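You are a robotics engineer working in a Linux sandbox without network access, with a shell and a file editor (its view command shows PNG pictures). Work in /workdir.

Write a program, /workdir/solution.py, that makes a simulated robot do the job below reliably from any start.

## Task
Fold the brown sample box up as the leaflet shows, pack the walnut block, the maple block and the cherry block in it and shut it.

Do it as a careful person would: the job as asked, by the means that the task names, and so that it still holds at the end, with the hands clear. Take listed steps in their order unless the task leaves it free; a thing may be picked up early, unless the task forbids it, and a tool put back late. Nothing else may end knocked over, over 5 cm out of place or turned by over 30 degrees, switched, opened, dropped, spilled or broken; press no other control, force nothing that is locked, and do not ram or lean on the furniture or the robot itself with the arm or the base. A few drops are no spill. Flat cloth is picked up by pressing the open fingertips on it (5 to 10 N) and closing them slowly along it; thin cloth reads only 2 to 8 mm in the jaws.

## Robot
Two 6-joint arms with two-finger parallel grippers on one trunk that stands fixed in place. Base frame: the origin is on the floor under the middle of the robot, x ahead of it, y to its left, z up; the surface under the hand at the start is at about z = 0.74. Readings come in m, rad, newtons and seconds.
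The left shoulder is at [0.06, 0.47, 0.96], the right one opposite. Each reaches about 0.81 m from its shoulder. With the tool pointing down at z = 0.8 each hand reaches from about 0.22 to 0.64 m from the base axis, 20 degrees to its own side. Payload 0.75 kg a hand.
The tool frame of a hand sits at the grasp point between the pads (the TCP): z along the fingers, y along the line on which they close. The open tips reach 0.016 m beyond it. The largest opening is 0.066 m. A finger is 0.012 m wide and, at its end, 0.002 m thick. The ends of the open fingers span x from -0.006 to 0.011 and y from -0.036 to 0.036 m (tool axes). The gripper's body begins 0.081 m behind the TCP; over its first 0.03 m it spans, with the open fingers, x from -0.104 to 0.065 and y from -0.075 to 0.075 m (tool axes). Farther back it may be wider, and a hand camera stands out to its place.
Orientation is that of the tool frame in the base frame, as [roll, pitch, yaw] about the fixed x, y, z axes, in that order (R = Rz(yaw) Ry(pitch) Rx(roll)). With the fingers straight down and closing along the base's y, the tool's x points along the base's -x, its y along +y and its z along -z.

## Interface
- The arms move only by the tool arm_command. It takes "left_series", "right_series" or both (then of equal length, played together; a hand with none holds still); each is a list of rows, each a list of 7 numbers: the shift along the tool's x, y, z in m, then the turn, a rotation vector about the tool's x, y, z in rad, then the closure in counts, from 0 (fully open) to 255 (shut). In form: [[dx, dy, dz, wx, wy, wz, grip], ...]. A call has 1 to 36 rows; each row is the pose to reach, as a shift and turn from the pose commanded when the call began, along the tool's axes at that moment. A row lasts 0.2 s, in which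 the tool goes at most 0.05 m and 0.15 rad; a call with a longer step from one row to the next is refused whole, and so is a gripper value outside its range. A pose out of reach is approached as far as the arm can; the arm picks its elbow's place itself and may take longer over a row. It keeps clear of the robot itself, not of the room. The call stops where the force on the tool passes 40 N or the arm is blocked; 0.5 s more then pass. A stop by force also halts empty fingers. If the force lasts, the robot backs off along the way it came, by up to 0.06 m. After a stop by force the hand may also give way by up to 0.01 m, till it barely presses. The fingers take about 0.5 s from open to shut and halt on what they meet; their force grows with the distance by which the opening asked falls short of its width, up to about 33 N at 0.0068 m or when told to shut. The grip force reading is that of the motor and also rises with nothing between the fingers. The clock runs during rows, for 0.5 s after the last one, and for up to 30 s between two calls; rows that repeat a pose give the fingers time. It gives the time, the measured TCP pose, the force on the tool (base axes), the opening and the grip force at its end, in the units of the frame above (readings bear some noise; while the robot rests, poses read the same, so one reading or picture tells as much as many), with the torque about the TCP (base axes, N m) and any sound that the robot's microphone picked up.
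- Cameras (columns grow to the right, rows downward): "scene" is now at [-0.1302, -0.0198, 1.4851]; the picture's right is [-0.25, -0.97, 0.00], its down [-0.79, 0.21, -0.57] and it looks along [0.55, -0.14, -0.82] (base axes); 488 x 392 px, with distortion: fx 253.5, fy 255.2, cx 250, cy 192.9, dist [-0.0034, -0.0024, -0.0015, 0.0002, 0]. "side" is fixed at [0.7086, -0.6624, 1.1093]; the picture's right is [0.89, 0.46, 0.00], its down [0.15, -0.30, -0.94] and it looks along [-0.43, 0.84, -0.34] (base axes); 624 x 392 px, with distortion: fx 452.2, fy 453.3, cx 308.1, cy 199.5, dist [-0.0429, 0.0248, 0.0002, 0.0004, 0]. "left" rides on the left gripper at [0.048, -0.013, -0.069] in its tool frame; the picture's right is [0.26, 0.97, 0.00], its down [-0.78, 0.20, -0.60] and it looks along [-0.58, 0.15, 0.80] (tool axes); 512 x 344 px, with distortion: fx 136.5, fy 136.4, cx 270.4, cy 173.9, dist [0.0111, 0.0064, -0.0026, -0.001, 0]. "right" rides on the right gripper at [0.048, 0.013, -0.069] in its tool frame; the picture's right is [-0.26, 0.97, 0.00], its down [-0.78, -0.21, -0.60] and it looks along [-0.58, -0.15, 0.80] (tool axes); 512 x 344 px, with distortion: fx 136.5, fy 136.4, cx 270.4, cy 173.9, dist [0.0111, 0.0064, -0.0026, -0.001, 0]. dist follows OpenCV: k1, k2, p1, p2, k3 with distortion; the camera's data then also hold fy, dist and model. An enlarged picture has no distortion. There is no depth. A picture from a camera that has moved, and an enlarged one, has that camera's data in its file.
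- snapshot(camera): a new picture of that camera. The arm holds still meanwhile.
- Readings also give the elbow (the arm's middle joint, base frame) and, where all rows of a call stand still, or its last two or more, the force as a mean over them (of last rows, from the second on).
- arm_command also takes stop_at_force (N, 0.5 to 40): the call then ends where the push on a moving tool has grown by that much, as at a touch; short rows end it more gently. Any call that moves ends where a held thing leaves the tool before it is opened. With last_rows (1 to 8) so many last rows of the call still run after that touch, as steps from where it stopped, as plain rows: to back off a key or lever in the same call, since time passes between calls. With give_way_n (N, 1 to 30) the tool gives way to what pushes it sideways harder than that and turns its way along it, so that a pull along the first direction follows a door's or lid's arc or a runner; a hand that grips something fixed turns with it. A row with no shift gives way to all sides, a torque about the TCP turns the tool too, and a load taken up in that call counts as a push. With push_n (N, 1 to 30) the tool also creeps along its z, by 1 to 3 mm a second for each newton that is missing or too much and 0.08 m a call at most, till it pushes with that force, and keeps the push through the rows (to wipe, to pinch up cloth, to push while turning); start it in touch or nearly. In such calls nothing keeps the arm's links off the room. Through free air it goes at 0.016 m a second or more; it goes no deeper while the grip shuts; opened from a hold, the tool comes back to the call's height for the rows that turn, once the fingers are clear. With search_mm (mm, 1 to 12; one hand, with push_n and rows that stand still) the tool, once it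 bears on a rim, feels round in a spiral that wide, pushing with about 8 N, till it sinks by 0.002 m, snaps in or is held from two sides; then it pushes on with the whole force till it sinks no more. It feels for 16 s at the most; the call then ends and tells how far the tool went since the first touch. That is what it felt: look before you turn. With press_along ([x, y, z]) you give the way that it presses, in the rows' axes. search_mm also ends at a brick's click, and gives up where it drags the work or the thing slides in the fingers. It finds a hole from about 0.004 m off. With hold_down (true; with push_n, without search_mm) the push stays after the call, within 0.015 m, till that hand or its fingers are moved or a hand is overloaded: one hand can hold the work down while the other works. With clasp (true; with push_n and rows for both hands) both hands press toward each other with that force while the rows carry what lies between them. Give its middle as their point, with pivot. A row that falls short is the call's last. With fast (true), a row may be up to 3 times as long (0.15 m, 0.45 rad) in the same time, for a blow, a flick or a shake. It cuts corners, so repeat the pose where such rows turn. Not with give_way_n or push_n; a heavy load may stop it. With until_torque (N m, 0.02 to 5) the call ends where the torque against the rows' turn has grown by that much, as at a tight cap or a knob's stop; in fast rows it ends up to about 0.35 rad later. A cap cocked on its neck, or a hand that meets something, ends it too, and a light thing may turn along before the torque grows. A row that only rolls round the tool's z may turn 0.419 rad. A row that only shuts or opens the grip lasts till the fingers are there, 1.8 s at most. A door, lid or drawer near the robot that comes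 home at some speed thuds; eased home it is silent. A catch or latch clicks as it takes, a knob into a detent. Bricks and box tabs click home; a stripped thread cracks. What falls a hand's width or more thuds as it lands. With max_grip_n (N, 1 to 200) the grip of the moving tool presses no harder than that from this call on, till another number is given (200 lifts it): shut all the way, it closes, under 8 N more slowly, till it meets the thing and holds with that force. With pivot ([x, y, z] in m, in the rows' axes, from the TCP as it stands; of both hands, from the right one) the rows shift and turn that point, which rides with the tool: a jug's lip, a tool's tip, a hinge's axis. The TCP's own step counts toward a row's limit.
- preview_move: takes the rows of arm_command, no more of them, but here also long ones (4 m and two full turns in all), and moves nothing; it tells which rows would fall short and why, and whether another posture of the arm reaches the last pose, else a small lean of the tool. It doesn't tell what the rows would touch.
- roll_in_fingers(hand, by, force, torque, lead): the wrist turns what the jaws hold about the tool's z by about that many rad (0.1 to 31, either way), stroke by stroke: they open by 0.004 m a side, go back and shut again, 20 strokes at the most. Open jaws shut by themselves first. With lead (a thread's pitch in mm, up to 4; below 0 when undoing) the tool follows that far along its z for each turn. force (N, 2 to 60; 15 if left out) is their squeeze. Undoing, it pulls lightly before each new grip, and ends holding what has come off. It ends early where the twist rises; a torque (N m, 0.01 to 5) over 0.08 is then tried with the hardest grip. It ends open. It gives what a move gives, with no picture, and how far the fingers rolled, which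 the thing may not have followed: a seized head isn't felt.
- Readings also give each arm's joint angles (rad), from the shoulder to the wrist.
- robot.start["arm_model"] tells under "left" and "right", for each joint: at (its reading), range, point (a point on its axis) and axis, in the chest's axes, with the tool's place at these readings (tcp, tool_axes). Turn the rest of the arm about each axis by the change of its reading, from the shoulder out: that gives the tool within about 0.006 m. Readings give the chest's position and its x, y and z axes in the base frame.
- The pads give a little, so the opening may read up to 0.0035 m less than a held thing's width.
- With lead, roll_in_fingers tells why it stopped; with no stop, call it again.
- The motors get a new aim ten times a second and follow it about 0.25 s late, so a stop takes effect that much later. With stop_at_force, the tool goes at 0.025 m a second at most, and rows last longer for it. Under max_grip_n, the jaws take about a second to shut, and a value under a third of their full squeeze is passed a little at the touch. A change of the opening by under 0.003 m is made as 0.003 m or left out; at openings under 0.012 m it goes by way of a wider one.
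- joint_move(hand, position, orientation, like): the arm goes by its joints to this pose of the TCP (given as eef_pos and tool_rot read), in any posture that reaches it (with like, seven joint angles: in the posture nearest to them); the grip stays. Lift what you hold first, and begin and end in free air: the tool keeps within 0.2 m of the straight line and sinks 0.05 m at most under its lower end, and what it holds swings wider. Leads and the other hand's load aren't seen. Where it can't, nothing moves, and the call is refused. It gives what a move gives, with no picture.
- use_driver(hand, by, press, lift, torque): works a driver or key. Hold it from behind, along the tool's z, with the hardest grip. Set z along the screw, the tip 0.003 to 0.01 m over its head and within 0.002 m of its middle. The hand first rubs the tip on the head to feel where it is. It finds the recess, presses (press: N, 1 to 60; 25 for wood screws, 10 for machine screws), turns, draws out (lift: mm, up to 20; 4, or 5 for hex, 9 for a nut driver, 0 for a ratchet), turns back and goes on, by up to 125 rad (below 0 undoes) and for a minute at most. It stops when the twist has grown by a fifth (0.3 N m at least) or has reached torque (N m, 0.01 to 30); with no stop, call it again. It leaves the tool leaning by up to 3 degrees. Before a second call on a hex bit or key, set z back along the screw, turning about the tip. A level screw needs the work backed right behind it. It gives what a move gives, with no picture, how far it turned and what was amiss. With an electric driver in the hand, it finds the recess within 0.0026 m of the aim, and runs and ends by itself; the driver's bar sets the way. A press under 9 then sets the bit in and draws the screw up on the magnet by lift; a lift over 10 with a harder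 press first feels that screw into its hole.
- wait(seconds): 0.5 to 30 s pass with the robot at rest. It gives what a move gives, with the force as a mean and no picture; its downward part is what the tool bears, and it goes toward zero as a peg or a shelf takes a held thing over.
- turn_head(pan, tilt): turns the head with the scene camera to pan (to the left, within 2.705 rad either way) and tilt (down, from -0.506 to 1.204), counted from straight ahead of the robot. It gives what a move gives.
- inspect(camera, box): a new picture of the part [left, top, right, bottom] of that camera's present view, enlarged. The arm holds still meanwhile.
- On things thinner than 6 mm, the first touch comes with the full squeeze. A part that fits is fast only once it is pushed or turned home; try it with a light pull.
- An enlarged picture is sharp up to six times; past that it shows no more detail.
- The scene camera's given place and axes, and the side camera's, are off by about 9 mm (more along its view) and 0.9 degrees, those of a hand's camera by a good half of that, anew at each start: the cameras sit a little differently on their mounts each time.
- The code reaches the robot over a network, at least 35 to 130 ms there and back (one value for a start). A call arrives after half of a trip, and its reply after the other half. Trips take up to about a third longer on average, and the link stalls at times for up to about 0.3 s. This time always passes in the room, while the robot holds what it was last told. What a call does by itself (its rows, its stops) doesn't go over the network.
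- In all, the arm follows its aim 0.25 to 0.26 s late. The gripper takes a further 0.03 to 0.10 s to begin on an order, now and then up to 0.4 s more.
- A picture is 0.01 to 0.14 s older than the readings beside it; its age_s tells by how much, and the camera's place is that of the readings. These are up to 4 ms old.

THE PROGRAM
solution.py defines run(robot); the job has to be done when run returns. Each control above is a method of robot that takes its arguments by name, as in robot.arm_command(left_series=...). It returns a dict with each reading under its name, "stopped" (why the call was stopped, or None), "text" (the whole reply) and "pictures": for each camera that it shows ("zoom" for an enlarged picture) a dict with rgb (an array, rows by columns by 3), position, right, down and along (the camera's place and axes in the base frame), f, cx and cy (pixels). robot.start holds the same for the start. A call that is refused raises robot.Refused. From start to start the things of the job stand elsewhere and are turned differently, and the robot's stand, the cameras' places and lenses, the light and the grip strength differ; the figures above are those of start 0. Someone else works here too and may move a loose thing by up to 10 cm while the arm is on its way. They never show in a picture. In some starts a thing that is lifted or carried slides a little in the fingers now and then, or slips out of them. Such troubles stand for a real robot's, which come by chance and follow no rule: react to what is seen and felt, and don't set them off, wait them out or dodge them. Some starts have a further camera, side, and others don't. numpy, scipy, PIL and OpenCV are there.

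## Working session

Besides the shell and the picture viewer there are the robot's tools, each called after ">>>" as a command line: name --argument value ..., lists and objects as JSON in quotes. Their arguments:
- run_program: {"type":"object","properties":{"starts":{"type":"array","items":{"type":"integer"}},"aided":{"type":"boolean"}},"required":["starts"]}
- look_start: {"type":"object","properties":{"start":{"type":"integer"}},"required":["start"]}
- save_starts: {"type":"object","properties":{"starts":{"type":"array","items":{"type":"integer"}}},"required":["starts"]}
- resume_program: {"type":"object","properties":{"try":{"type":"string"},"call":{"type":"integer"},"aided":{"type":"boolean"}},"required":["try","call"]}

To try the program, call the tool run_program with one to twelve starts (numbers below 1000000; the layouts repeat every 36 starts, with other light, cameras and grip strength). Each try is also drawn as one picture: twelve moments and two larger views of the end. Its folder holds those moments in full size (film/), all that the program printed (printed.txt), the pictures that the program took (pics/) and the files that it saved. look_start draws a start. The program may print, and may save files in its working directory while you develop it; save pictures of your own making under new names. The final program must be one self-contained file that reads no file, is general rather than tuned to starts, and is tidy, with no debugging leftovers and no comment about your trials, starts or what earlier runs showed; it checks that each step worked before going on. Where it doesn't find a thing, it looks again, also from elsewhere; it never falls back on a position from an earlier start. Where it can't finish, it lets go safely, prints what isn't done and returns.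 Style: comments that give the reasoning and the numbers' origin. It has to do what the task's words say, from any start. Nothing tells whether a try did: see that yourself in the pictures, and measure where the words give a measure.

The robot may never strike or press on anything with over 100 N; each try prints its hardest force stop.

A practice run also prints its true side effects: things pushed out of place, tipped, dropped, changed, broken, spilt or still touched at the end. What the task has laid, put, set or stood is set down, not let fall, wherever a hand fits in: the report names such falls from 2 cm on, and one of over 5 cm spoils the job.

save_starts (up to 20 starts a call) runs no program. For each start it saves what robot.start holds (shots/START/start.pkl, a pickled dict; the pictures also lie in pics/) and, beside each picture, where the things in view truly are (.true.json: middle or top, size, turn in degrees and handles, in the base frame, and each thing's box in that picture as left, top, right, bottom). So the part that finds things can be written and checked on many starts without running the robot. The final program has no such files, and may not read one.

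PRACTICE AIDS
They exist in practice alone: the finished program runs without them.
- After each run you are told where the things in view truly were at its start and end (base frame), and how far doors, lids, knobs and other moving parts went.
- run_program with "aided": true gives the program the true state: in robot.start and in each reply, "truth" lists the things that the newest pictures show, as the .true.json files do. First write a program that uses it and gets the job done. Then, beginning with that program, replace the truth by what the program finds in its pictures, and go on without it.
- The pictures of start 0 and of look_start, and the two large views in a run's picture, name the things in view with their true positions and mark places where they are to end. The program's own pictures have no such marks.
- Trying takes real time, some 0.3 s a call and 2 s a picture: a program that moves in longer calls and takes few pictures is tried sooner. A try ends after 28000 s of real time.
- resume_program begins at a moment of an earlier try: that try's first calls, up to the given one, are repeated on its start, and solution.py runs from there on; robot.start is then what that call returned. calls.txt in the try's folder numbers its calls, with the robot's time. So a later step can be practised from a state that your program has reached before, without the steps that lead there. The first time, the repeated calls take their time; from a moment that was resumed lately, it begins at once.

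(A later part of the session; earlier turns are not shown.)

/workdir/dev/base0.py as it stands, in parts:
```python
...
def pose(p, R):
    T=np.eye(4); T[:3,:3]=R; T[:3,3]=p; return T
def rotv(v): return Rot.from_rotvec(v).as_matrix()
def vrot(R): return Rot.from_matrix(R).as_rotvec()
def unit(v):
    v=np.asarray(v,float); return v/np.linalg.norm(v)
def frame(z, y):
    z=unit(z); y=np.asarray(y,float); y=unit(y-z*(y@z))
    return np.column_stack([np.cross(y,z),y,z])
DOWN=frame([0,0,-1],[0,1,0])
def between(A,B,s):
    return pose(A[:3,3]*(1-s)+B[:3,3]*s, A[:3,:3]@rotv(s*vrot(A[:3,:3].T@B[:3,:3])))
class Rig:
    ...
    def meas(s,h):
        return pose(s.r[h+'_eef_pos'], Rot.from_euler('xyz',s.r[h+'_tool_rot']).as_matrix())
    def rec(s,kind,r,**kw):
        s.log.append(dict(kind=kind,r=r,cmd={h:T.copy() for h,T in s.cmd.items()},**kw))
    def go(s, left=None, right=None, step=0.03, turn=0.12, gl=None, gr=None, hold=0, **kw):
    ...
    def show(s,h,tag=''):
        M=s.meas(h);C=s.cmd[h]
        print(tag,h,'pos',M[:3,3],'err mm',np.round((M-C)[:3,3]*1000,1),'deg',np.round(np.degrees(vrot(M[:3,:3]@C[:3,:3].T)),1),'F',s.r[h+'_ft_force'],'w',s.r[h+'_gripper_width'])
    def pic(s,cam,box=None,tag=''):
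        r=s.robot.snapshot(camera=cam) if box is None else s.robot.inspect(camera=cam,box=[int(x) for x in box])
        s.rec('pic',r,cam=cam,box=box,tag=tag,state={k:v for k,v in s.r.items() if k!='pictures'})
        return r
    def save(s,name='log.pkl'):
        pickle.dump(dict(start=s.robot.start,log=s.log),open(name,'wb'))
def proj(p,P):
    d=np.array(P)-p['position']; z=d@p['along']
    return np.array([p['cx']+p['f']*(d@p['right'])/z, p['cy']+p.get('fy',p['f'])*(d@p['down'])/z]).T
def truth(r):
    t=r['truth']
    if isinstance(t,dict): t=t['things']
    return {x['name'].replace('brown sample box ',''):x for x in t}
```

>>> run_program --starts '[1]' --aided true

```text
start 1: the program ran to its end; ended at 65 s after 56 calls; force stops 0; side effects: none; picture: runs/004_start1/film.png
truly, at the start (base frame, m): brown sample box middle [0.334, -0.082, 0.741], turned 2.0 degrees; walnut block middle [0.494, 0.182, 0.749], turned 78.0 degrees; brown sample box inside top [0.334, -0.081, 0.743], turned 2.0 degrees; maple block middle [0.54, -0.078, 0.749], turned 50.0 degrees; cherry block middle [0.526, -0.229, 0.749], turned 152.0 degrees; brown sample box back wall middle [0.33, 0.022, 0.741], turned to -0.0 degrees (shut 90.0, open 0.0); brown sample box lid middle [0.327, 0.121, 0.741], turned to 0.0 degrees (shut 90.0, open 0.0); brown sample box right back ear middle [0.434, 0.025, 0.741], turned to 0.0 degrees (shut 90.0, open 0.0); brown sample box right lid wing middle [0.421, 0.127, 0.741], turned to 0.0 degrees (shut 90.0, open 0.0); brown sample box left lid wing middle [0.233, 0.121, 0.741], turned to 0.0 degrees (shut 90.0, open 0.0); brown sample box left back ear middle [0.226, 0.018, 0.741], turned to 0.0 degrees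 (shut 90.0, open 0.0); brown sample box lid flap middle [0.324, 0.215, 0.741], turned to 0.0 degrees (shut 90.0, open 0.0); brown sample box right side middle [0.438, -0.079, 0.741], turned to 0.0 degrees (shut 90.0, open 0.0); brown sample box left side middle [0.23, -0.086, 0.741], turned to 0.0 degrees (shut 90.0, open 0.0); brown sample box front wall middle [0.337, -0.187, 0.741], turned to -0.0 degrees (shut 90.0, open 0.0); brown sample box wall top middle [0.338, -0.212, 0.741], turned to -0.0 degrees (shut 90.0, open 0.0)
truly, at the end (base frame, m): brown sample box middle [0.334, -0.082, 0.741], turned 2.0 degrees; walnut block middle [0.494, 0.182, 0.749], turned 78.0 degrees; brown sample box inside top [0.334, -0.081, 0.743], turned 2.0 degrees; maple block middle [0.54, -0.078, 0.749], turned 50.0 degrees; cherry block middle [0.526, -0.229, 0.749], turned 152.0 degrees; brown sample box inner wall middle [0.339, -0.238, 0.741], turned to 0.0 degrees (shut 90.0, open 0.0); brown sample box lid flap middle [0.324, 0.215, 0.741], turned to 0.0 degrees (shut 90.0, open 0.0); brown sample box wall top middle [0.338, -0.212, 0.741], turned to -0.0 degrees (shut 90.0, open 0.0); brown sample box left front ear middle [0.233, -0.192, 0.741], turned to -0.0 degrees (shut 90.0, open 0.0); brown sample box front wall middle [0.337, -0.187, 0.741], turned to -0.0 degrees (shut 90.0, open 0.0)
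truly, parts that move: brown sample box back wall turns from 90 (shut) to 0 (open) degrees: -0 at the start, -0 to -0 on the way, -0 at the end; brown sample box lid turns from 90 (shut) to 0 (open) degrees: 0 at the start, 0 to 0 on the way, 0 at the end; brown sample box right back ear turns from 90 (shut) to 0 (open) degrees: 0 at the start, 0 to 0 on the way, 0 at the end; brown sample box right lid wing turns from 90 (shut) to 0 (open) degrees: 0 at the start, 0 to 0 on the way, 0 at the end; brown sample box left lid wing turns from 90 (shut) to 0 (open) degrees: 0 at the start, 0 to 0 on the way, 0 at the end; brown sample box left back ear turns from 90 (shut) to 0 (open) degrees: 0 at the start, 0 to 0 on the way, 0 at the end; brown sample box lid flap turns from 90 (shut) to 0 (open) degrees: 0 at the start, 0 to 0 on the way, 0 at the end; brown sample box right side turns from 90 (shut) to 0 (open) degrees: 0 at the start, 0 to 0 on the way, 0 at the end
0.6 0.1] F [12.3, 2.3, 3.8] w 0.066
dict_keys(['stopped', 'text', 'time', 'left_eef_pos', 'left_tool_rot', 'left_ft_force', 'left_torque', 'left_gripper_width', 'left_gripper_force', 'left_joint angles', 'left_elbow', 'right_eef_pos', 'right_tool_rot', 'right_ft_force', 'right_torque', 'right_gripper_width', 'right_gripper_force', 'right_joint angles', 'right_elbow', 'chest position', 'chest axes', 'head pan, tilt', 'truth', 'pictures'])
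dict_keys(['stopped', 'text', 'taken', 'truth', 'pictures'])
{'position': array([-0.1306, -0.0001,  1.4819]), 'right': array([-0.0005, -1.    ,  0.    ]), 'down': array([-0.8424,  0.0005, -0.5389]), 'along': array([ 0.5389, -0.0003, -0.8424]), 'f': 1249.3, 'cx': 476.7, 'cy': 178.4, 'age_s': 0.035}
 left pos [0.3609 0.0537 0.9018] err mm [0.9 3.7 1.8] deg [-0.4 -0.2 -0. ] F [-11.4, 18.3, -2.1] w 0.066
 left pos [ 0.3632 -0.0443  0.8733] err mm [ 3.2 55.7 23.3] deg [-0.5 -0.3 -0.1] F [-7.8, 13.0, 1.0] w 0.066
 left pos [0.3976 0.0559 0.8047] err mm [-2.4 55.9  4.7] deg [1.2 1.  0. ] F [15.6, -19.4, -5.0] w 0.066
 left pos [0.3569 0.0547 0.8068] err mm [-3.1 54.7  6.8] deg [ 1.1  0.9 -0.7] F [12.0, -12.6, -7.1] w 0.066
 left pos [0.3399 0.0568 0.8084] err mm [-0.1 56.8  8.4] deg [ 0.6  0.5 -0.4] F [10.5, -10.6, -8.2] w 0.066
 left pos [0.3395 0.0562 0.8088] err mm [-0.5 56.2  8.8] deg [0.6 0.7 0.2] F [9.4, -10.3, -5.2] w 0.066
 left pos [0.3384 0.1524 0.813 ] err mm [-1.6 52.4 13. ] deg [ 0.4  0.1 -0.7] F [9.4, -6.7, -10.5] w 0.066
 left pos [0.3401 0.1557 0.8221] err mm [ 0.1 55.7 22.1] deg [-0.6 -0.2  0.6] F [-9.8, 12.3, 1.1] w 0.066
 right pos [ 0.359  -0.0534  0.9034] err mm [-1.  -3.4  3.4] deg [ 0.3 -0.1  0.1] F [-10.7, -16.5, -2.6] w 0.066
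 right pos [0.3608 0.0418 0.869 ] err mm [  0.8 -58.2  19. ] deg [-0.5  0.2  0.1] F [-6.1, -12.7, 1.1] w 0.066
 right pos [ 0.3946 -0.0583  0.8026] err mm [ -5.4 -58.3   2.6] deg [-1.6  1.2  0. ] F [15.8, 19.7, -4.6] w 0.066
 right pos [ 0.3567 -0.0561  0.8053] err mm [ -3.3 -56.1   5.3] deg [-1.3  1.1  0.6] F [11.1, 12.6, -6.7] w 0.066
 right pos [ 0.3401 -0.0571  0.8067] err mm [  0.1 -57.1   6.7] deg [-1.   0.7  0.4] F [10.5, 10.6, -6.7] w 0.066
 right pos [ 0.3389 -0.0572  0.8067] err mm [ -1.1 -57.2   6.7] deg [-0.8  1.  -0.5] F [11.6, 11.7, -6.3] w 0.066
 right pos [ 0.338  -0.1535  0.8112] err mm [ -2.  -53.5  11.2] deg [-0.5  0.5  0.2] F [9.3, 6.2, -11.0] w 0.066
 right pos [ 0.3394 -0.157   0.8196] err mm [ -0.6 -57.   19.6] deg [ 0.2 -0.  -0.3] F [-8.7, -9.6, -0.5] w 0.066
```

```bash
cd /workdir; ls runs/004_start1 runs/004_start1/pics | head -20; cat > dev/mont.py <<'EOF'
import numpy as np, cv2
def mont(ims, cols, path='/workdir/m.png', scale=1.0, labels=None):
    ims=[cv2.resize(i,None,fx=scale,fy=scale,interpolation=cv2.INTER_CUBIC if scale>1 else cv2.INTER_AREA) if scale!=1 else i for i in ims]
    h=max(i.shape[0] for i in ims); w=max(i.shape[1] for i in ims)
    rows=(len(ims)+cols-1)//cols
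    M=np.zeros((rows*h,cols*w,3),np.uint8)
    for k,i in enumerate(ims):
        y,x=(k//cols)*h,(k%cols)*w
        M[y:y+i.shape[0],x:x+i.shape[1]]=i[...,:3]
        if labels is not None: cv2.putText(M,str(labels[k]),(x+3,y+14),0,0.45,(255,255,0),1,cv2.LINE_AA)
    cv2.imwrite(path,M[...,::-1])
EOF
python3 - <<'EOF'
import pickle,sys
sys.path.insert(0,'dev')
from mont import *
d=pickle.load(open('runs/004_start1/log.pkl','rb'))
P=[e for e in d['log'] if e['kind']=='pic']
ims=[list(e['r']['pictures'].values())[0]['rgb'] for e in P]
print(P[1]['r']['text'],P[1]['r']['taken'],P[0]['r']['text'])
print({k:v for k,v in list(P[5]['r']['pictures'].values())[0].items() if k!='rgb'})
mont(ims[1:4]+ims[4:13],3)
EOF
```

```text
runs/004_start1:
calls.txt
film
film.png
log.pkl
pics
printed.txt
solution.py

runs/004_start1/pics:
000_left.json
000_left.png
000_right.json
000_right.png
000_scene.json
000_scene.png
000_side.json
000_side.png
003_scene.json
003_scene.pngTraceback (most recent call last):
  File "<stdin>", line 7, in <module>
KeyError: 'taken'
```

View /workdir/m.png

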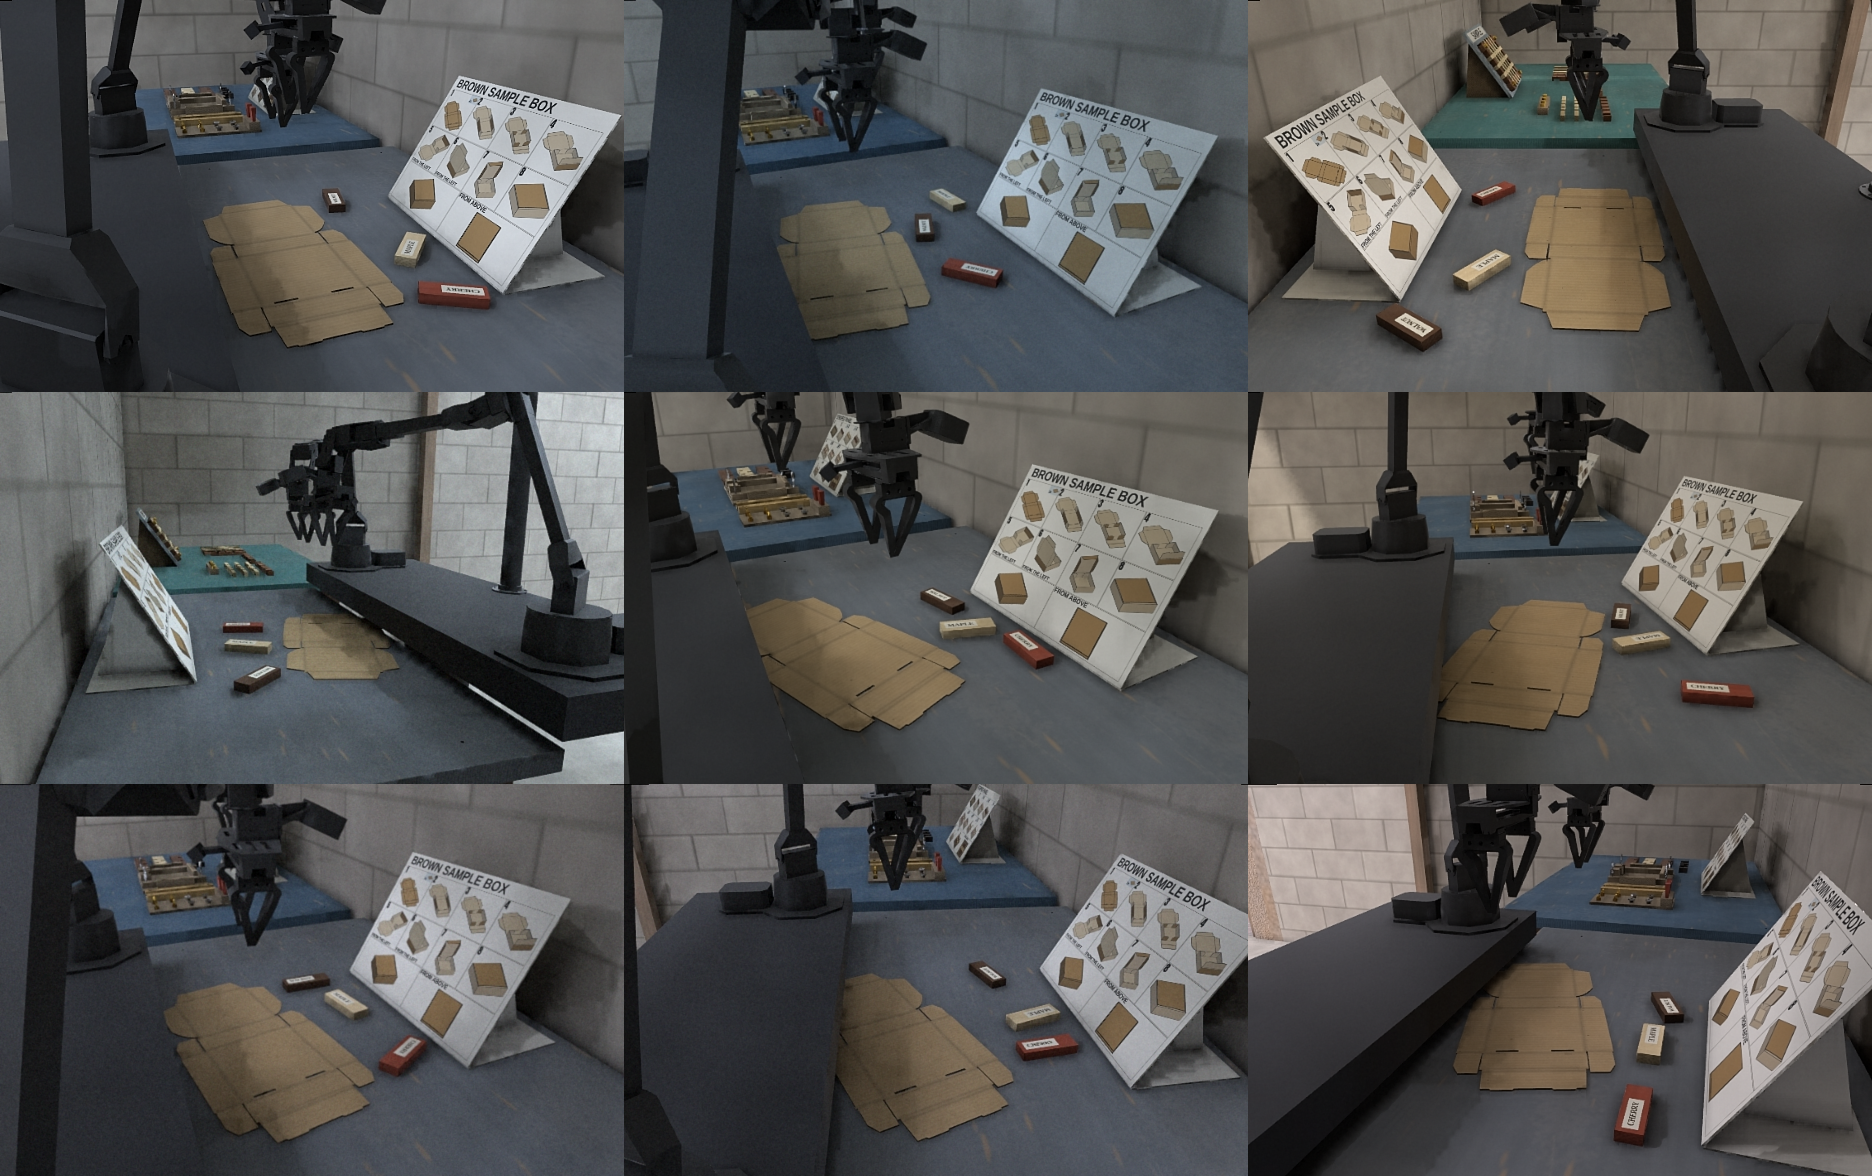

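```bash
cd /workdir; python3 - <<'EOF'
import pickle,sys
sys.path.insert(0,'dev')
from mont import *
d=pickle.load(open('runs/004_start1/log.pkl','rb'))
P=[e for e in d['log'] if e['kind']=='pic']
ims=[list(e['r']['pictures'].values())[0]['rgb'] for e in P]
print(P[1]['r'].keys(),P[0]['r']['taken'],P[0]['r']['text'])
print({k:v for k,v in list(P[5]['r']['pictures'].values())[0].items() if k!='rgb'})
mont(ims[1:4]+ims[4:13],3)
print([e['r']['text'] for e in d['log'] if e['kind']=='move'][2])
EOF
```

```text
dict_keys(['stopped', 'text', '5.54 times; it has an f, cx and cy of its own', 'truth', 'pictures'])  taken
{'position': array([0.3138, 0.0415, 0.9706]), 'right': array([-0.257 ,  0.9664, -0.0093]), 'down': array([0.7731, 0.2113, 0.5981]), 'along': array([ 0.5799,  0.1466, -0.8014]), 'f': 276.9, 'cx': 256.0, 'cy': 266.8, 'age_s': 0.046}
time: 9.9
left_eef_pos: [0.3632, -0.0443, 0.8733]
left_tool_rot: [-3.133, 0.005, 3.14]
left_ft_force: [-7.8, 13.0, 1.0]
left_torque: [-0.34, -0.09, -0.08]
left_gripper_width: 0.066
left_gripper_force: 0.1
left_joint angles: [1.038, 1.148, 0.0, 0.274, 0.0, 1.709, 1.035]
left_elbow: [0.2111, 0.2132, 1.029]
left hand out of reach, approached as far as the arm can: row 4 (row 4: joint 2 at its end (1 is at the shoulder); short by 0.005 m and 0.0 rad)
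right_eef_pos: [0.3025, -0.4181, 1.0475]
right_tool_rot: [3.129, -0.011, -3.14]
right_ft_force: [11.7, 3.8, 3.9]
right_torque: [-0.05, -0.31, -0.03]
right_gripper_width: 0.066
right_gripper_force: 0.0
right_joint angles: [0.201, -0.36, 0.0, 1.979, 0.014, 1.531, 0.197]
right_elbow: [0.0109, -0.48, 1.2621]
left joints allow a turn about the tool's z of: [4.014, -1.92]
chest position: [-0.0002, 0.0, 0.9599]
chest axes: [[1.0, 0.0, 0.0], [0.0, 1.0, 0.0], [0.0, 0.0, 1.0]]
head pan, tilt: [0.0, 1.002]
```

View /workdir/m.png

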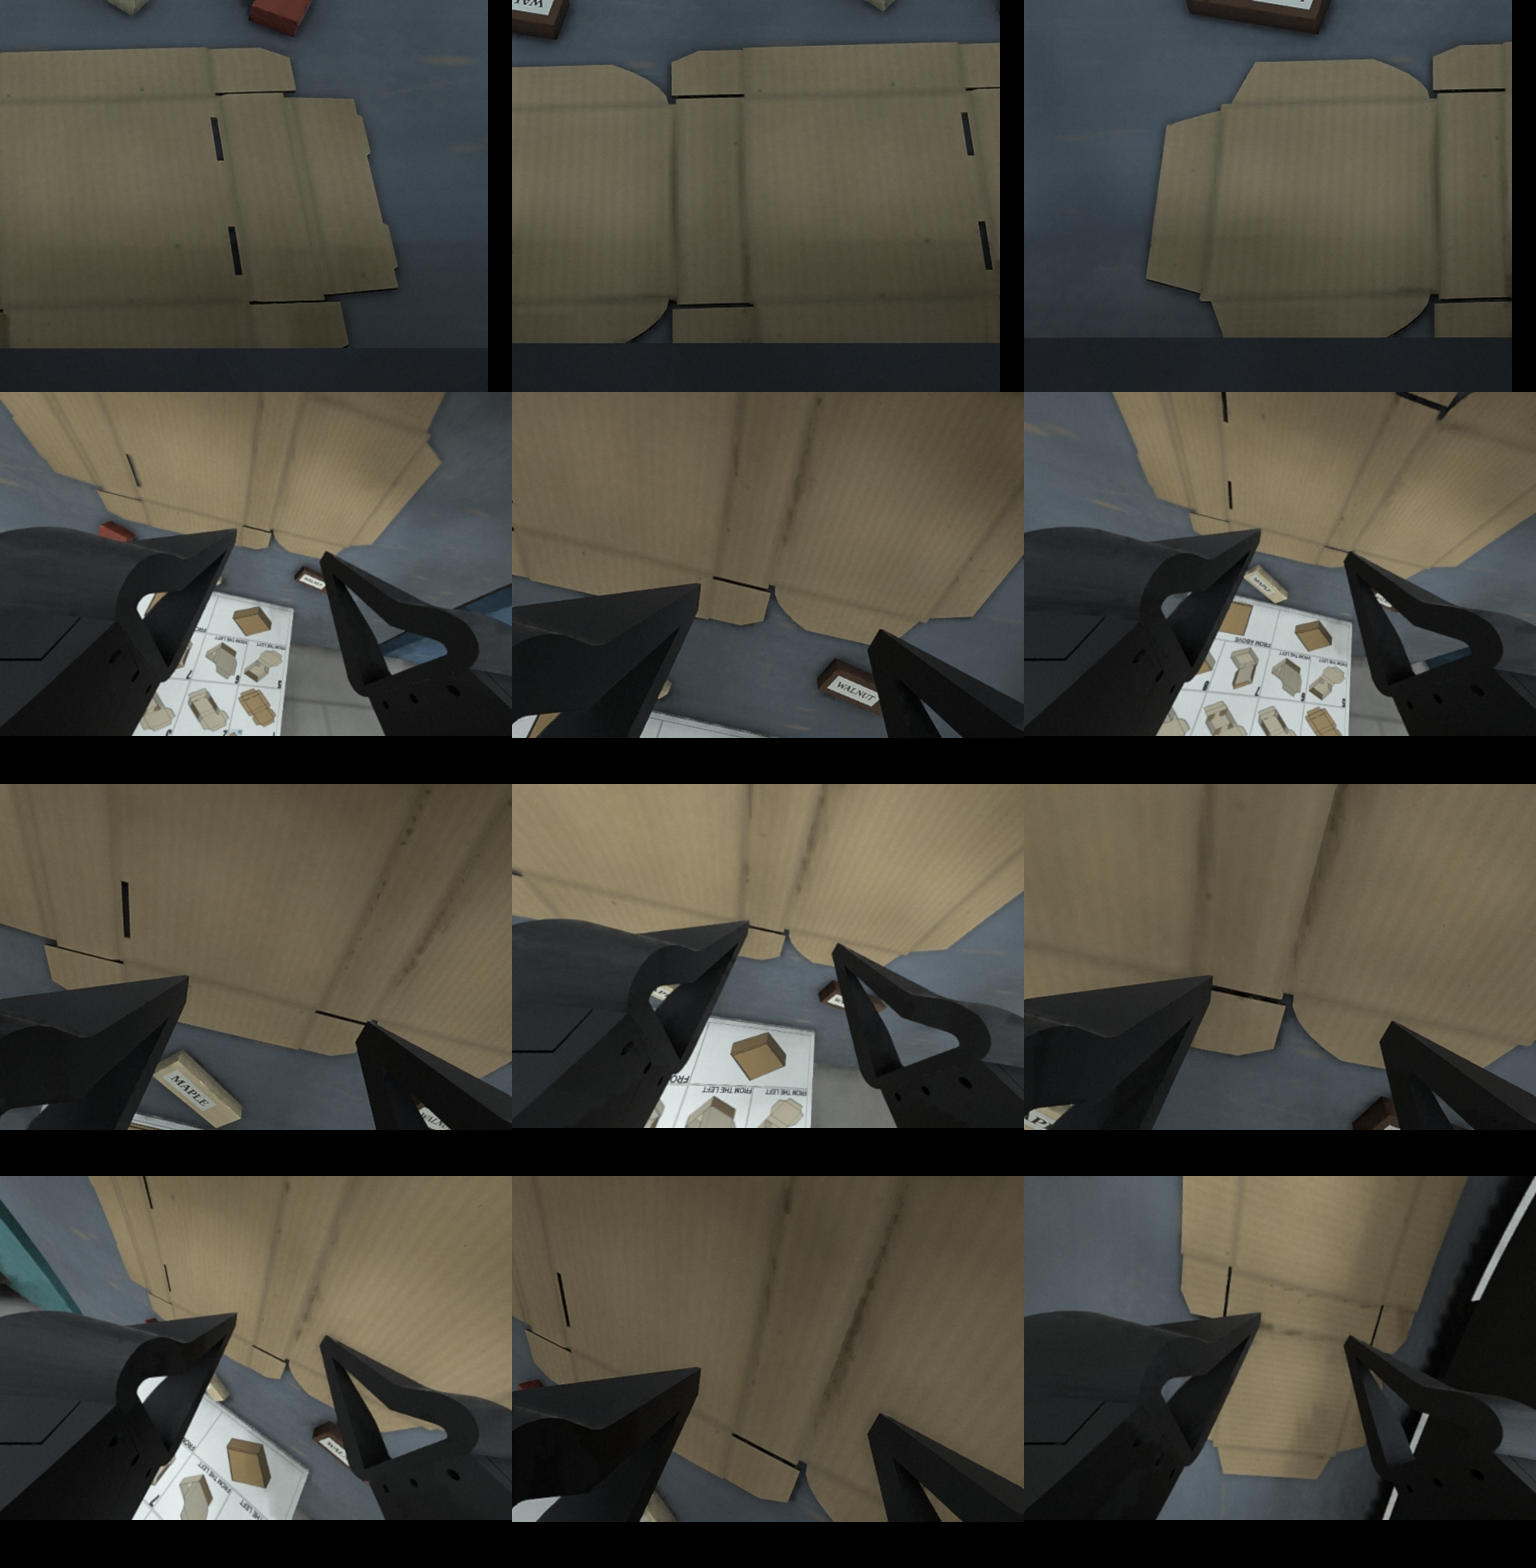

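```bash
cd /workdir; cat > dev/rect.py <<'EOF'
import pickle,sys,numpy as np,cv2
sys.path.insert(0,'dev')
from mont import *
from base0 import *
d=pickle.load(open('runs/004_start1/log.pkl','rb'))
P=[e for e in d['log'] if e['kind']=='pic']
pics=[list(e['r']['pictures'].values())[0] for e in P]
B=pose([0.334,-0.082,0.7428],rotv([0,0,np.radians(2)]))
def rect(p,y0,y1,x0=-140,x1=145,s=4):
    ys=np.arange(y0,y1,1/s); xs=np.arange(x1,x0,-1/s)
    Y,X=np.meshgrid(ys,xs)
    W=np.stack([X/1000,Y/1000,0*X],-1).reshape(-1,3)@B[:3,:3].T+B[:3,3]
    uv=proj(p,W).reshape(*X.shape,2).astype(np.float32)
    im=cv2.remap(p['rgb'],uv[...,0],uv[...,1],cv2.INTER_CUBIC)
    return np.clip(im*1.7,0,255).astype(np.uint8)
A=np.concatenate([rect(pics[1],-200,0),rect(pics[2],0,150),rect(pics[3],150,340)],1)
np.save('/tmp/A.npy',A)
for y in range(-200,340,20):
    cv2.line(A,((y+200)*4,0),((y+200)*4,12),(255,255,0));cv2.putText(A,str(y),((y+200)*4,26),0,0.45,(255,255,0))
for x in range(-140,145,20):
    cv2.line(A,(0,(145-x)*4),(12,(145-x)*4),(255,255,0));cv2.putText(A,str(x),(14,(145-x)*4),0,0.45,(255,255,0))
mont([A],1,scale=0.9)
EOF
python3 dev/rect.py
```

```text
(no output)
```

View /workdir/m.png

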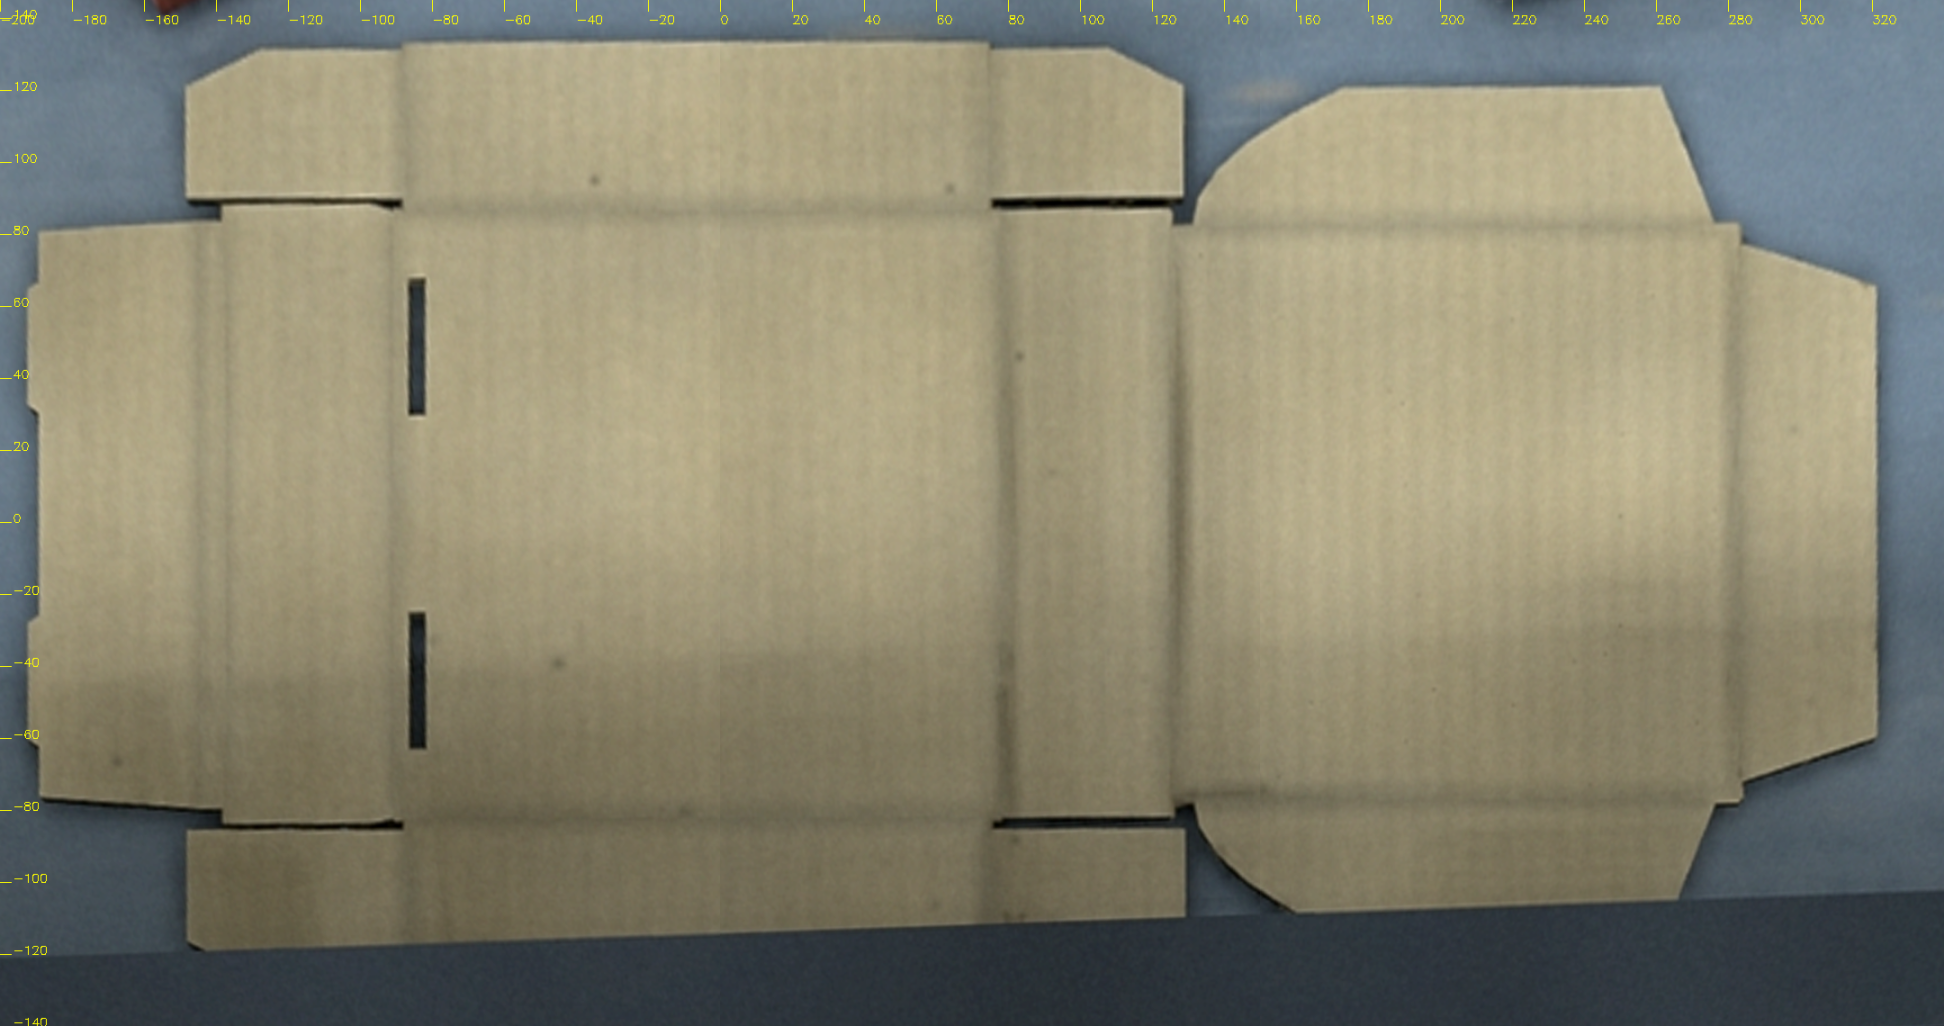

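```bash
cd /workdir; cat > dev/kin0.py <<'EOF'
SIDE={'left':-1,'right':1}
QLO=np.array([-3.054,-1.815,0.035,-3.054,-1.833,-3.054]); QHI=np.array([3.054,1.222,3.107,3.054,2.199,3.054])
def Rx(a): c,s=np.cos(a),np.sin(a); return np.array([[1,0,0],[0,c,-s],[0,s,c]])
def Ry(a): c,s=np.cos(a),np.sin(a); return np.array([[c,0,s],[0,1,0],[-s,0,c]])
def Rz(a): c,s=np.cos(a),np.sin(a); return np.array([[c,-s,0],[s,c,0],[0,0,1]])
UP=np.array([0.05955,0,0.3]); FORE=0.3; HAND=0.1998
def q6(r,h): return np.delete(np.array(r[h+'_joint angles']),2)
def fk(h,q,full=False):
    s=SIDE[h]; S=np.array([0.06,-0.47*s,0.96])
    R0=Rz(s*q[0]); R1=R0@Ry(q[1]); E=S+R1@UP; R2=R1@Ry(q[2]); W=E+R2[:,2]*FORE
    R3=R2@Rz(s*q[3]); R4=R3@Ry(q[4]); R5=R4@Rz(s*q[5]); P=W+R5[:,2]*HAND
    T=pose(P,R5)
    if not full: return T
    ax=np.array([s*R0[:,2],R1[:,1],R2[:,1],s*R3[:,2],R4[:,1],s*R5[:,2]]); pt=np.array([S,S,E,W,W,W])
    return T,np.vstack([np.cross(ax,P-pt).T,ax.T]),pt
def ik(h,T,flip=False):
    s=SIDE[h]; W=T[:3,3]-HAND*T[:3,2]-[0.06,-0.47*s,0.96]
    a=np.arctan2(W[1],W[0]); r=np.hypot(W[0],W[1]); d=np.hypot(r,W[2]); L=np.hypot(UP[0],UP[2]); b=np.arctan2(UP[0],UP[2])
    c=(d*d-L*L-FORE**2)/(2*L*FORE)
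    if abs(c)>1: return None
    e=np.arccos(c); u=np.arctan2(r,W[2])-np.arctan2(FORE*np.sin(e),L+FORE*np.cos(e))
    M=(Rz(a)@Ry(u+e)).T@T[:3,:3]; f=-1 if flip else 1
    q=np.array([s*a,u-b,e+b,s*np.arctan2(f*M[1,2],f*M[0,2]),f*np.arccos(np.clip(M[2,2],-1,1)),s*np.arctan2(f*M[2,1],-f*M[2,0])])
    return q
def margin(q):
    return -1 if q is None else min((q-QLO).min(),(QHI-q).min())
def lean(az,tilt,yaw):
    "hand leaning by tilt toward azimuth az (deg), jaws' yaw from the start orientation"
    az,tilt,yaw=np.radians([az,tilt,yaw])
    return rotv(tilt*np.array([-np.sin(az),np.cos(az),0]))@Rz(yaw)@DOWN
EOF
cat dev/base0.py dev/kin0.py > dev/b0.py
python3 - <<'EOF'
import pickle,sys
sys.path.insert(0,'dev')
from b0 import *
d=pickle.load(open('runs/004_start1/log.pkl','rb'))
for e in d['log'][:14]:
    if e['kind']=='move':
        r=e['r']
        for h in ('left',):
            q=q6(r,h);T=fk(h,q)
            M=pose(r[h+'_eef_pos'],Rot.from_euler('xyz',r[h+'_tool_rot']).as_matrix())
            print((T-M)[:3,3]*1000,vrot(T[:3,:3]@M[:3,:3].T),ik(h,M)-q)
EOF
cat dev/b0.py > solution.py; cat >> solution.py <<'EOF'
def run(robot):
    g=Rig(robot)
    th=truth(robot.start); b=th['brown sample box']
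    a=np.radians(b['yaw']); B=pose(b['centre'],rotv([0,0,a]))
    rng=np.random.default_rng(0)
    for h,sg in (('left',1),('right',-1)):
        T=pose([0.3,sg*0.42,1.05],DOWN)
        r=robot.joint_move(hand=h,position=[0.3,sg*0.42,1.05],orientation=[float(x) for x in Rot.from_matrix(DOWN).as_euler('xyz')])
        g.r=r; g.cmd[h]=T; g.rec('move',r,hand=h); g.show(h)
    r=robot.turn_head(pan=0.0,tilt=1.0); g.r=r
    r=g.pic('scene'); p=r['pictures']['scene']
    u,v=proj(p,(B@[0,0.07,0,1])[:3])
    r=g.pic('scene',[u-100,v-80,u+100,v+80],'tile')
    for h,sg in (('left',1),('right',-1)):
        n=0
        while n<26:
            P=(B@[rng.uniform(-0.05,0.1),rng.uniform(-0.15,0.25),rng.uniform(0.06,0.16),1])[:3]
            T=pose(P,lean(sg*rng.uniform(30,150),rng.uniform(0,50),sg*rng.uniform(-150,80)))
            path=[between(g.cmd[h],T,s) for s in np.linspace(0.1,1,10)]
            qs=[ik(h,X) for X in path]
            if min(margin(q) for q in qs)<0.12 or min(q[4] for q in qs)<0.3 or np.abs(np.diff(qs,axis=0)).max()>1: continue
            if min((X@[x,y,-0.09,1])[2] for X in path for x in (-0.104,0.065) for y in (-0.075,0.075))<0.80: continue
            if min((X@[x,y,z,1])[0] for X in path for x in (-0.104,0.065) for y in (-0.075,0.075) for z in (-0.08,-0.14))<0.18: continue
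            if max((X@[x,y,z,1])[0] for X in path for x in (-0.104,0.065) for y in (-0.075,0.075) for z in (-0.08,-0.14))>0.6: continue
            n+=1
            g.go(**{h:T}); g.log[-1]['hand']=h
            g.pic(h,None,'hand')
        g.go(**{h:[pose(g.cmd[h][:3,3]*[1,1,0]+[0,0,1.0],g.cmd[h][:3,:3]),pose([0.3,sg*0.42,1.05],DOWN)]})
    # silhouettes
    h='left'
    for grip in (0,255):
      for yaw in (0,-45,-90,-135):
        R=frame([0,-1,0],[1,0,0])
        z=np.array([0,-1,0.]); 
        al=unit(np.array([0.36,0.0,0.95])-p['position'])
        y=np.cross(z,al)
        R=frame(z,y)@Rz(np.radians(-yaw))
        T=pose([0.36,-0.04,0.95],R)
        print(ik(h,T))
        g.go(left=T,gl=grip)
        u,v=proj(p,g.meas(h)[:3,3]-0.07*z)
        g.pic('scene',[u-50,v-40,u+50,v+40],'sil')
      g.pic('left',None,'fing')
    g.save()
EOF
```

```text
[0.2251 0.1527 0.1509] [ 0.0003 -0.0002 -0.0009] [ 0.0005 -0.0005  0.0009  0.0004 -0.0003  0.0014]
[ 0.2735 -0.2205 -0.5301] [ 0.0003  0.0001 -0.0009] [ 0.0001 -0.002   0.0017  0.0001 -0.      0.001 ]
[-0.0493  0.206   0.1729] [-0.0005 -0.0004 -0.0014] [ 0.0001  0.0158 -0.0312  0.0001  0.016   0.0015]
[-0.2223  0.1192 -0.2438] [ 0.0004  0.001  -0.0024] [-0.     -0.0002 -0.0005 -0.0005 -0.0002  0.0026]
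```

>>> run_program --starts '[1]' --aided true

```text
start 1: the program ran to its end; ended at 193 s after 129 calls; force stops 3, the hardest at 40 N; side effects: none; picture: runs/005_start1/film.png
truly, at the start (base frame, m): brown sample box middle [0.334, -0.082, 0.741], turned 2.0 degrees; walnut block middle [0.494, 0.182, 0.749], turned 78.0 degrees; brown sample box inside top [0.334, -0.081, 0.743], turned 2.0 degrees; maple block middle [0.54, -0.078, 0.749], turned 50.0 degrees; cherry block middle [0.526, -0.229, 0.749], turned 152.0 degrees; brown sample box back wall middle [0.33, 0.022, 0.741], turned to -0.0 degrees (shut 90.0, open 0.0); brown sample box lid middle [0.327, 0.121, 0.741], turned to 0.0 degrees (shut 90.0, open 0.0); brown sample box right back ear middle [0.434, 0.025, 0.741], turned to 0.0 degrees (shut 90.0, open 0.0); brown sample box right lid wing middle [0.421, 0.127, 0.741], turned to 0.0 degrees (shut 90.0, open 0.0); brown sample box left lid wing middle [0.233, 0.121, 0.741], turned to 0.0 degrees (shut 90.0, open 0.0); brown sample box left back ear middle [0.226, 0.018, 0.741], turned to 0.0 degrees (shut 90.0, open 0.0); brown sample box lid flap middle [0.324, 0.215, 0.741], turned to 0.0 degrees (shut 90.0, open 0.0); brown sample box right side middle [0.438, -0.079, 0.741], turned to 0.0 degrees (shut 90.0, open 0.0); brown sample box left side middle [0.23, -0.086, 0.741], turned to 0.0 degrees (shut 90.0, open 0.0); brown sample box front wall middle [0.337, -0.187, 0.741], turned to -0.0 degrees (shut 90.0, open 0.0); brown sample box wall top middle [0.338, -0.212, 0.741], turned to -0.0 degrees (shut 90.0, open 0.0)
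truly, at the end (base frame, m): brown sample box middle [0.354, -0.072, 0.742], turned 3.0 degrees; walnut block middle [0.494, 0.182, 0.749], turned 78.0 degrees; brown sample box inside top [0.354, -0.071, 0.743], turned 3.0 degrees; maple block middle [0.543, -0.076, 0.749], turned 50.0 degrees; cherry block middle [0.526, -0.229, 0.749], turned 152.0 degrees; brown sample box right back ear middle [0.453, 0.036, 0.742], turned to 0.1 degrees (shut 90.0, open 0.0); brown sample box right side middle [0.458, -0.067, 0.742], turned to 0.1 degrees (shut 90.0, open 0.0); brown sample box back wall middle [0.349, 0.032, 0.742], turned to 0.0 degrees (shut 90.0, open 0.0); brown sample box right lid wing middle [0.438, 0.138, 0.742], turned to 0.0 degrees (shut 90.0, open 0.0); brown sample box right front ear middle [0.463, -0.174, 0.742], turned to 0.0 degrees (shut 90.0, open 0.0); box leaflet middle [0.709, -0.037, 0.873], turned -92.0 degrees; brown sample box lid middle [0.344, 0.131, 0.741], turned to -0.0 degrees (shut 90.0, open 0.0); brown sample box front wall middle [0.359, -0.176, 0.742], turned to 0.1 degrees (shut 90.0, open 0.0); brown sample box wall top middle [0.361, -0.202, 0.742], turned to 0.1 degrees (shut 90.0, open 0.0); brown sample box left back ear middle [0.245, 0.026, 0.742], turned to 0.1 degrees (shut 90.0, open 0.0); brown sample box left side middle [0.25, -0.077, 0.742], turned to 0.1 degrees (shut 90.0, open 0.0)
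truly, parts that move: brown sample box back wall turns from 90 (shut) to 0 (open) degrees: -0 at the start, -0.1 to -0 on the way, 0 at the end; brown sample box lid turns from 90 (shut) to 0 (open) degrees: 0 at the start, -0.1 to 0.1 on the way, -0 at the end; brown sample box right back ear turns from 90 (shut) to 0 (open) degrees: 0 at the start, 0 to 0.1 on the way, 0.1 at the end; brown sample box right lid wing turns from 90 (shut) to 0 (open) degrees: 0 at the start, 0 to 0 on the way, 0 at the end; brown sample box left lid wing turns from 90 (shut) to 0 (open) degrees: 0 at the start, 0 to 0 on the way, 0 at the end; brown sample box left back ear turns from 90 (shut) to 0 (open) degrees: 0 at the start, 0 to 0.1 on the way, 0.1 at the end; brown sample box lid flap turns from 90 (shut) to 0 (open) degrees: 0 at the start, 0 to 0 on the way, 0 at the end; brown sample box right side turns from 90 (shut) to 0 (open) degrees: 0 at the start, 0 to 0.1 on the way, 0.1 at the end
 left pos [0.3037 0.4177 1.0452] err mm [ 3.7 -2.3 -4.8] deg [ 0.3  0.9 -0.2] F [11.5, -3.0, 3.9] w 0.066
 right pos [ 0.3017 -0.418   1.0451] err mm [ 1.7  2.  -4.9] deg [-0.3  1.3 -0. ] F [10.2, 2.4, 6.4] w 0.066
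STOPPED stopped in row 12 (right hand): the force on the tool passed its limit at 40 N (the readings are from after the stop) (hand on the other arm); the commanded pose is now the measured one
STOPPED stopped in row 20 (right hand): the force on the tool passed its limit at 40 N (the readings are from after the stop); the commanded pose is now the measured one
STOPPED stopped in row 6 (right hand): the force on the tool passed its limit at 40 N (the readings are from after the stop) (hand on the other arm); the commanded pose is now the measured one
[0.8021 0.6297 1.7516 2.2138 1.0525 2.9812]
[0.8021 0.6297 1.7516 2.2138 1.0525 2.1958]
[0.8021 0.6297 1.7516 2.2138 1.0525 1.4104]
[0.8021 0.6297 1.7516 2.2138 1.0525 0.625 ]
[0.8021 0.6297 1.7516 2.2138 1.0525 2.9812]
[0.8021 0.6297 1.7516 2.2138 1.0525 2.1958]
[0.8021 0.6297 1.7516 2.2138 1.0525 1.4104]
[0.8021 0.6297 1.7516 2.2138 1.0525 0.625 ]
```

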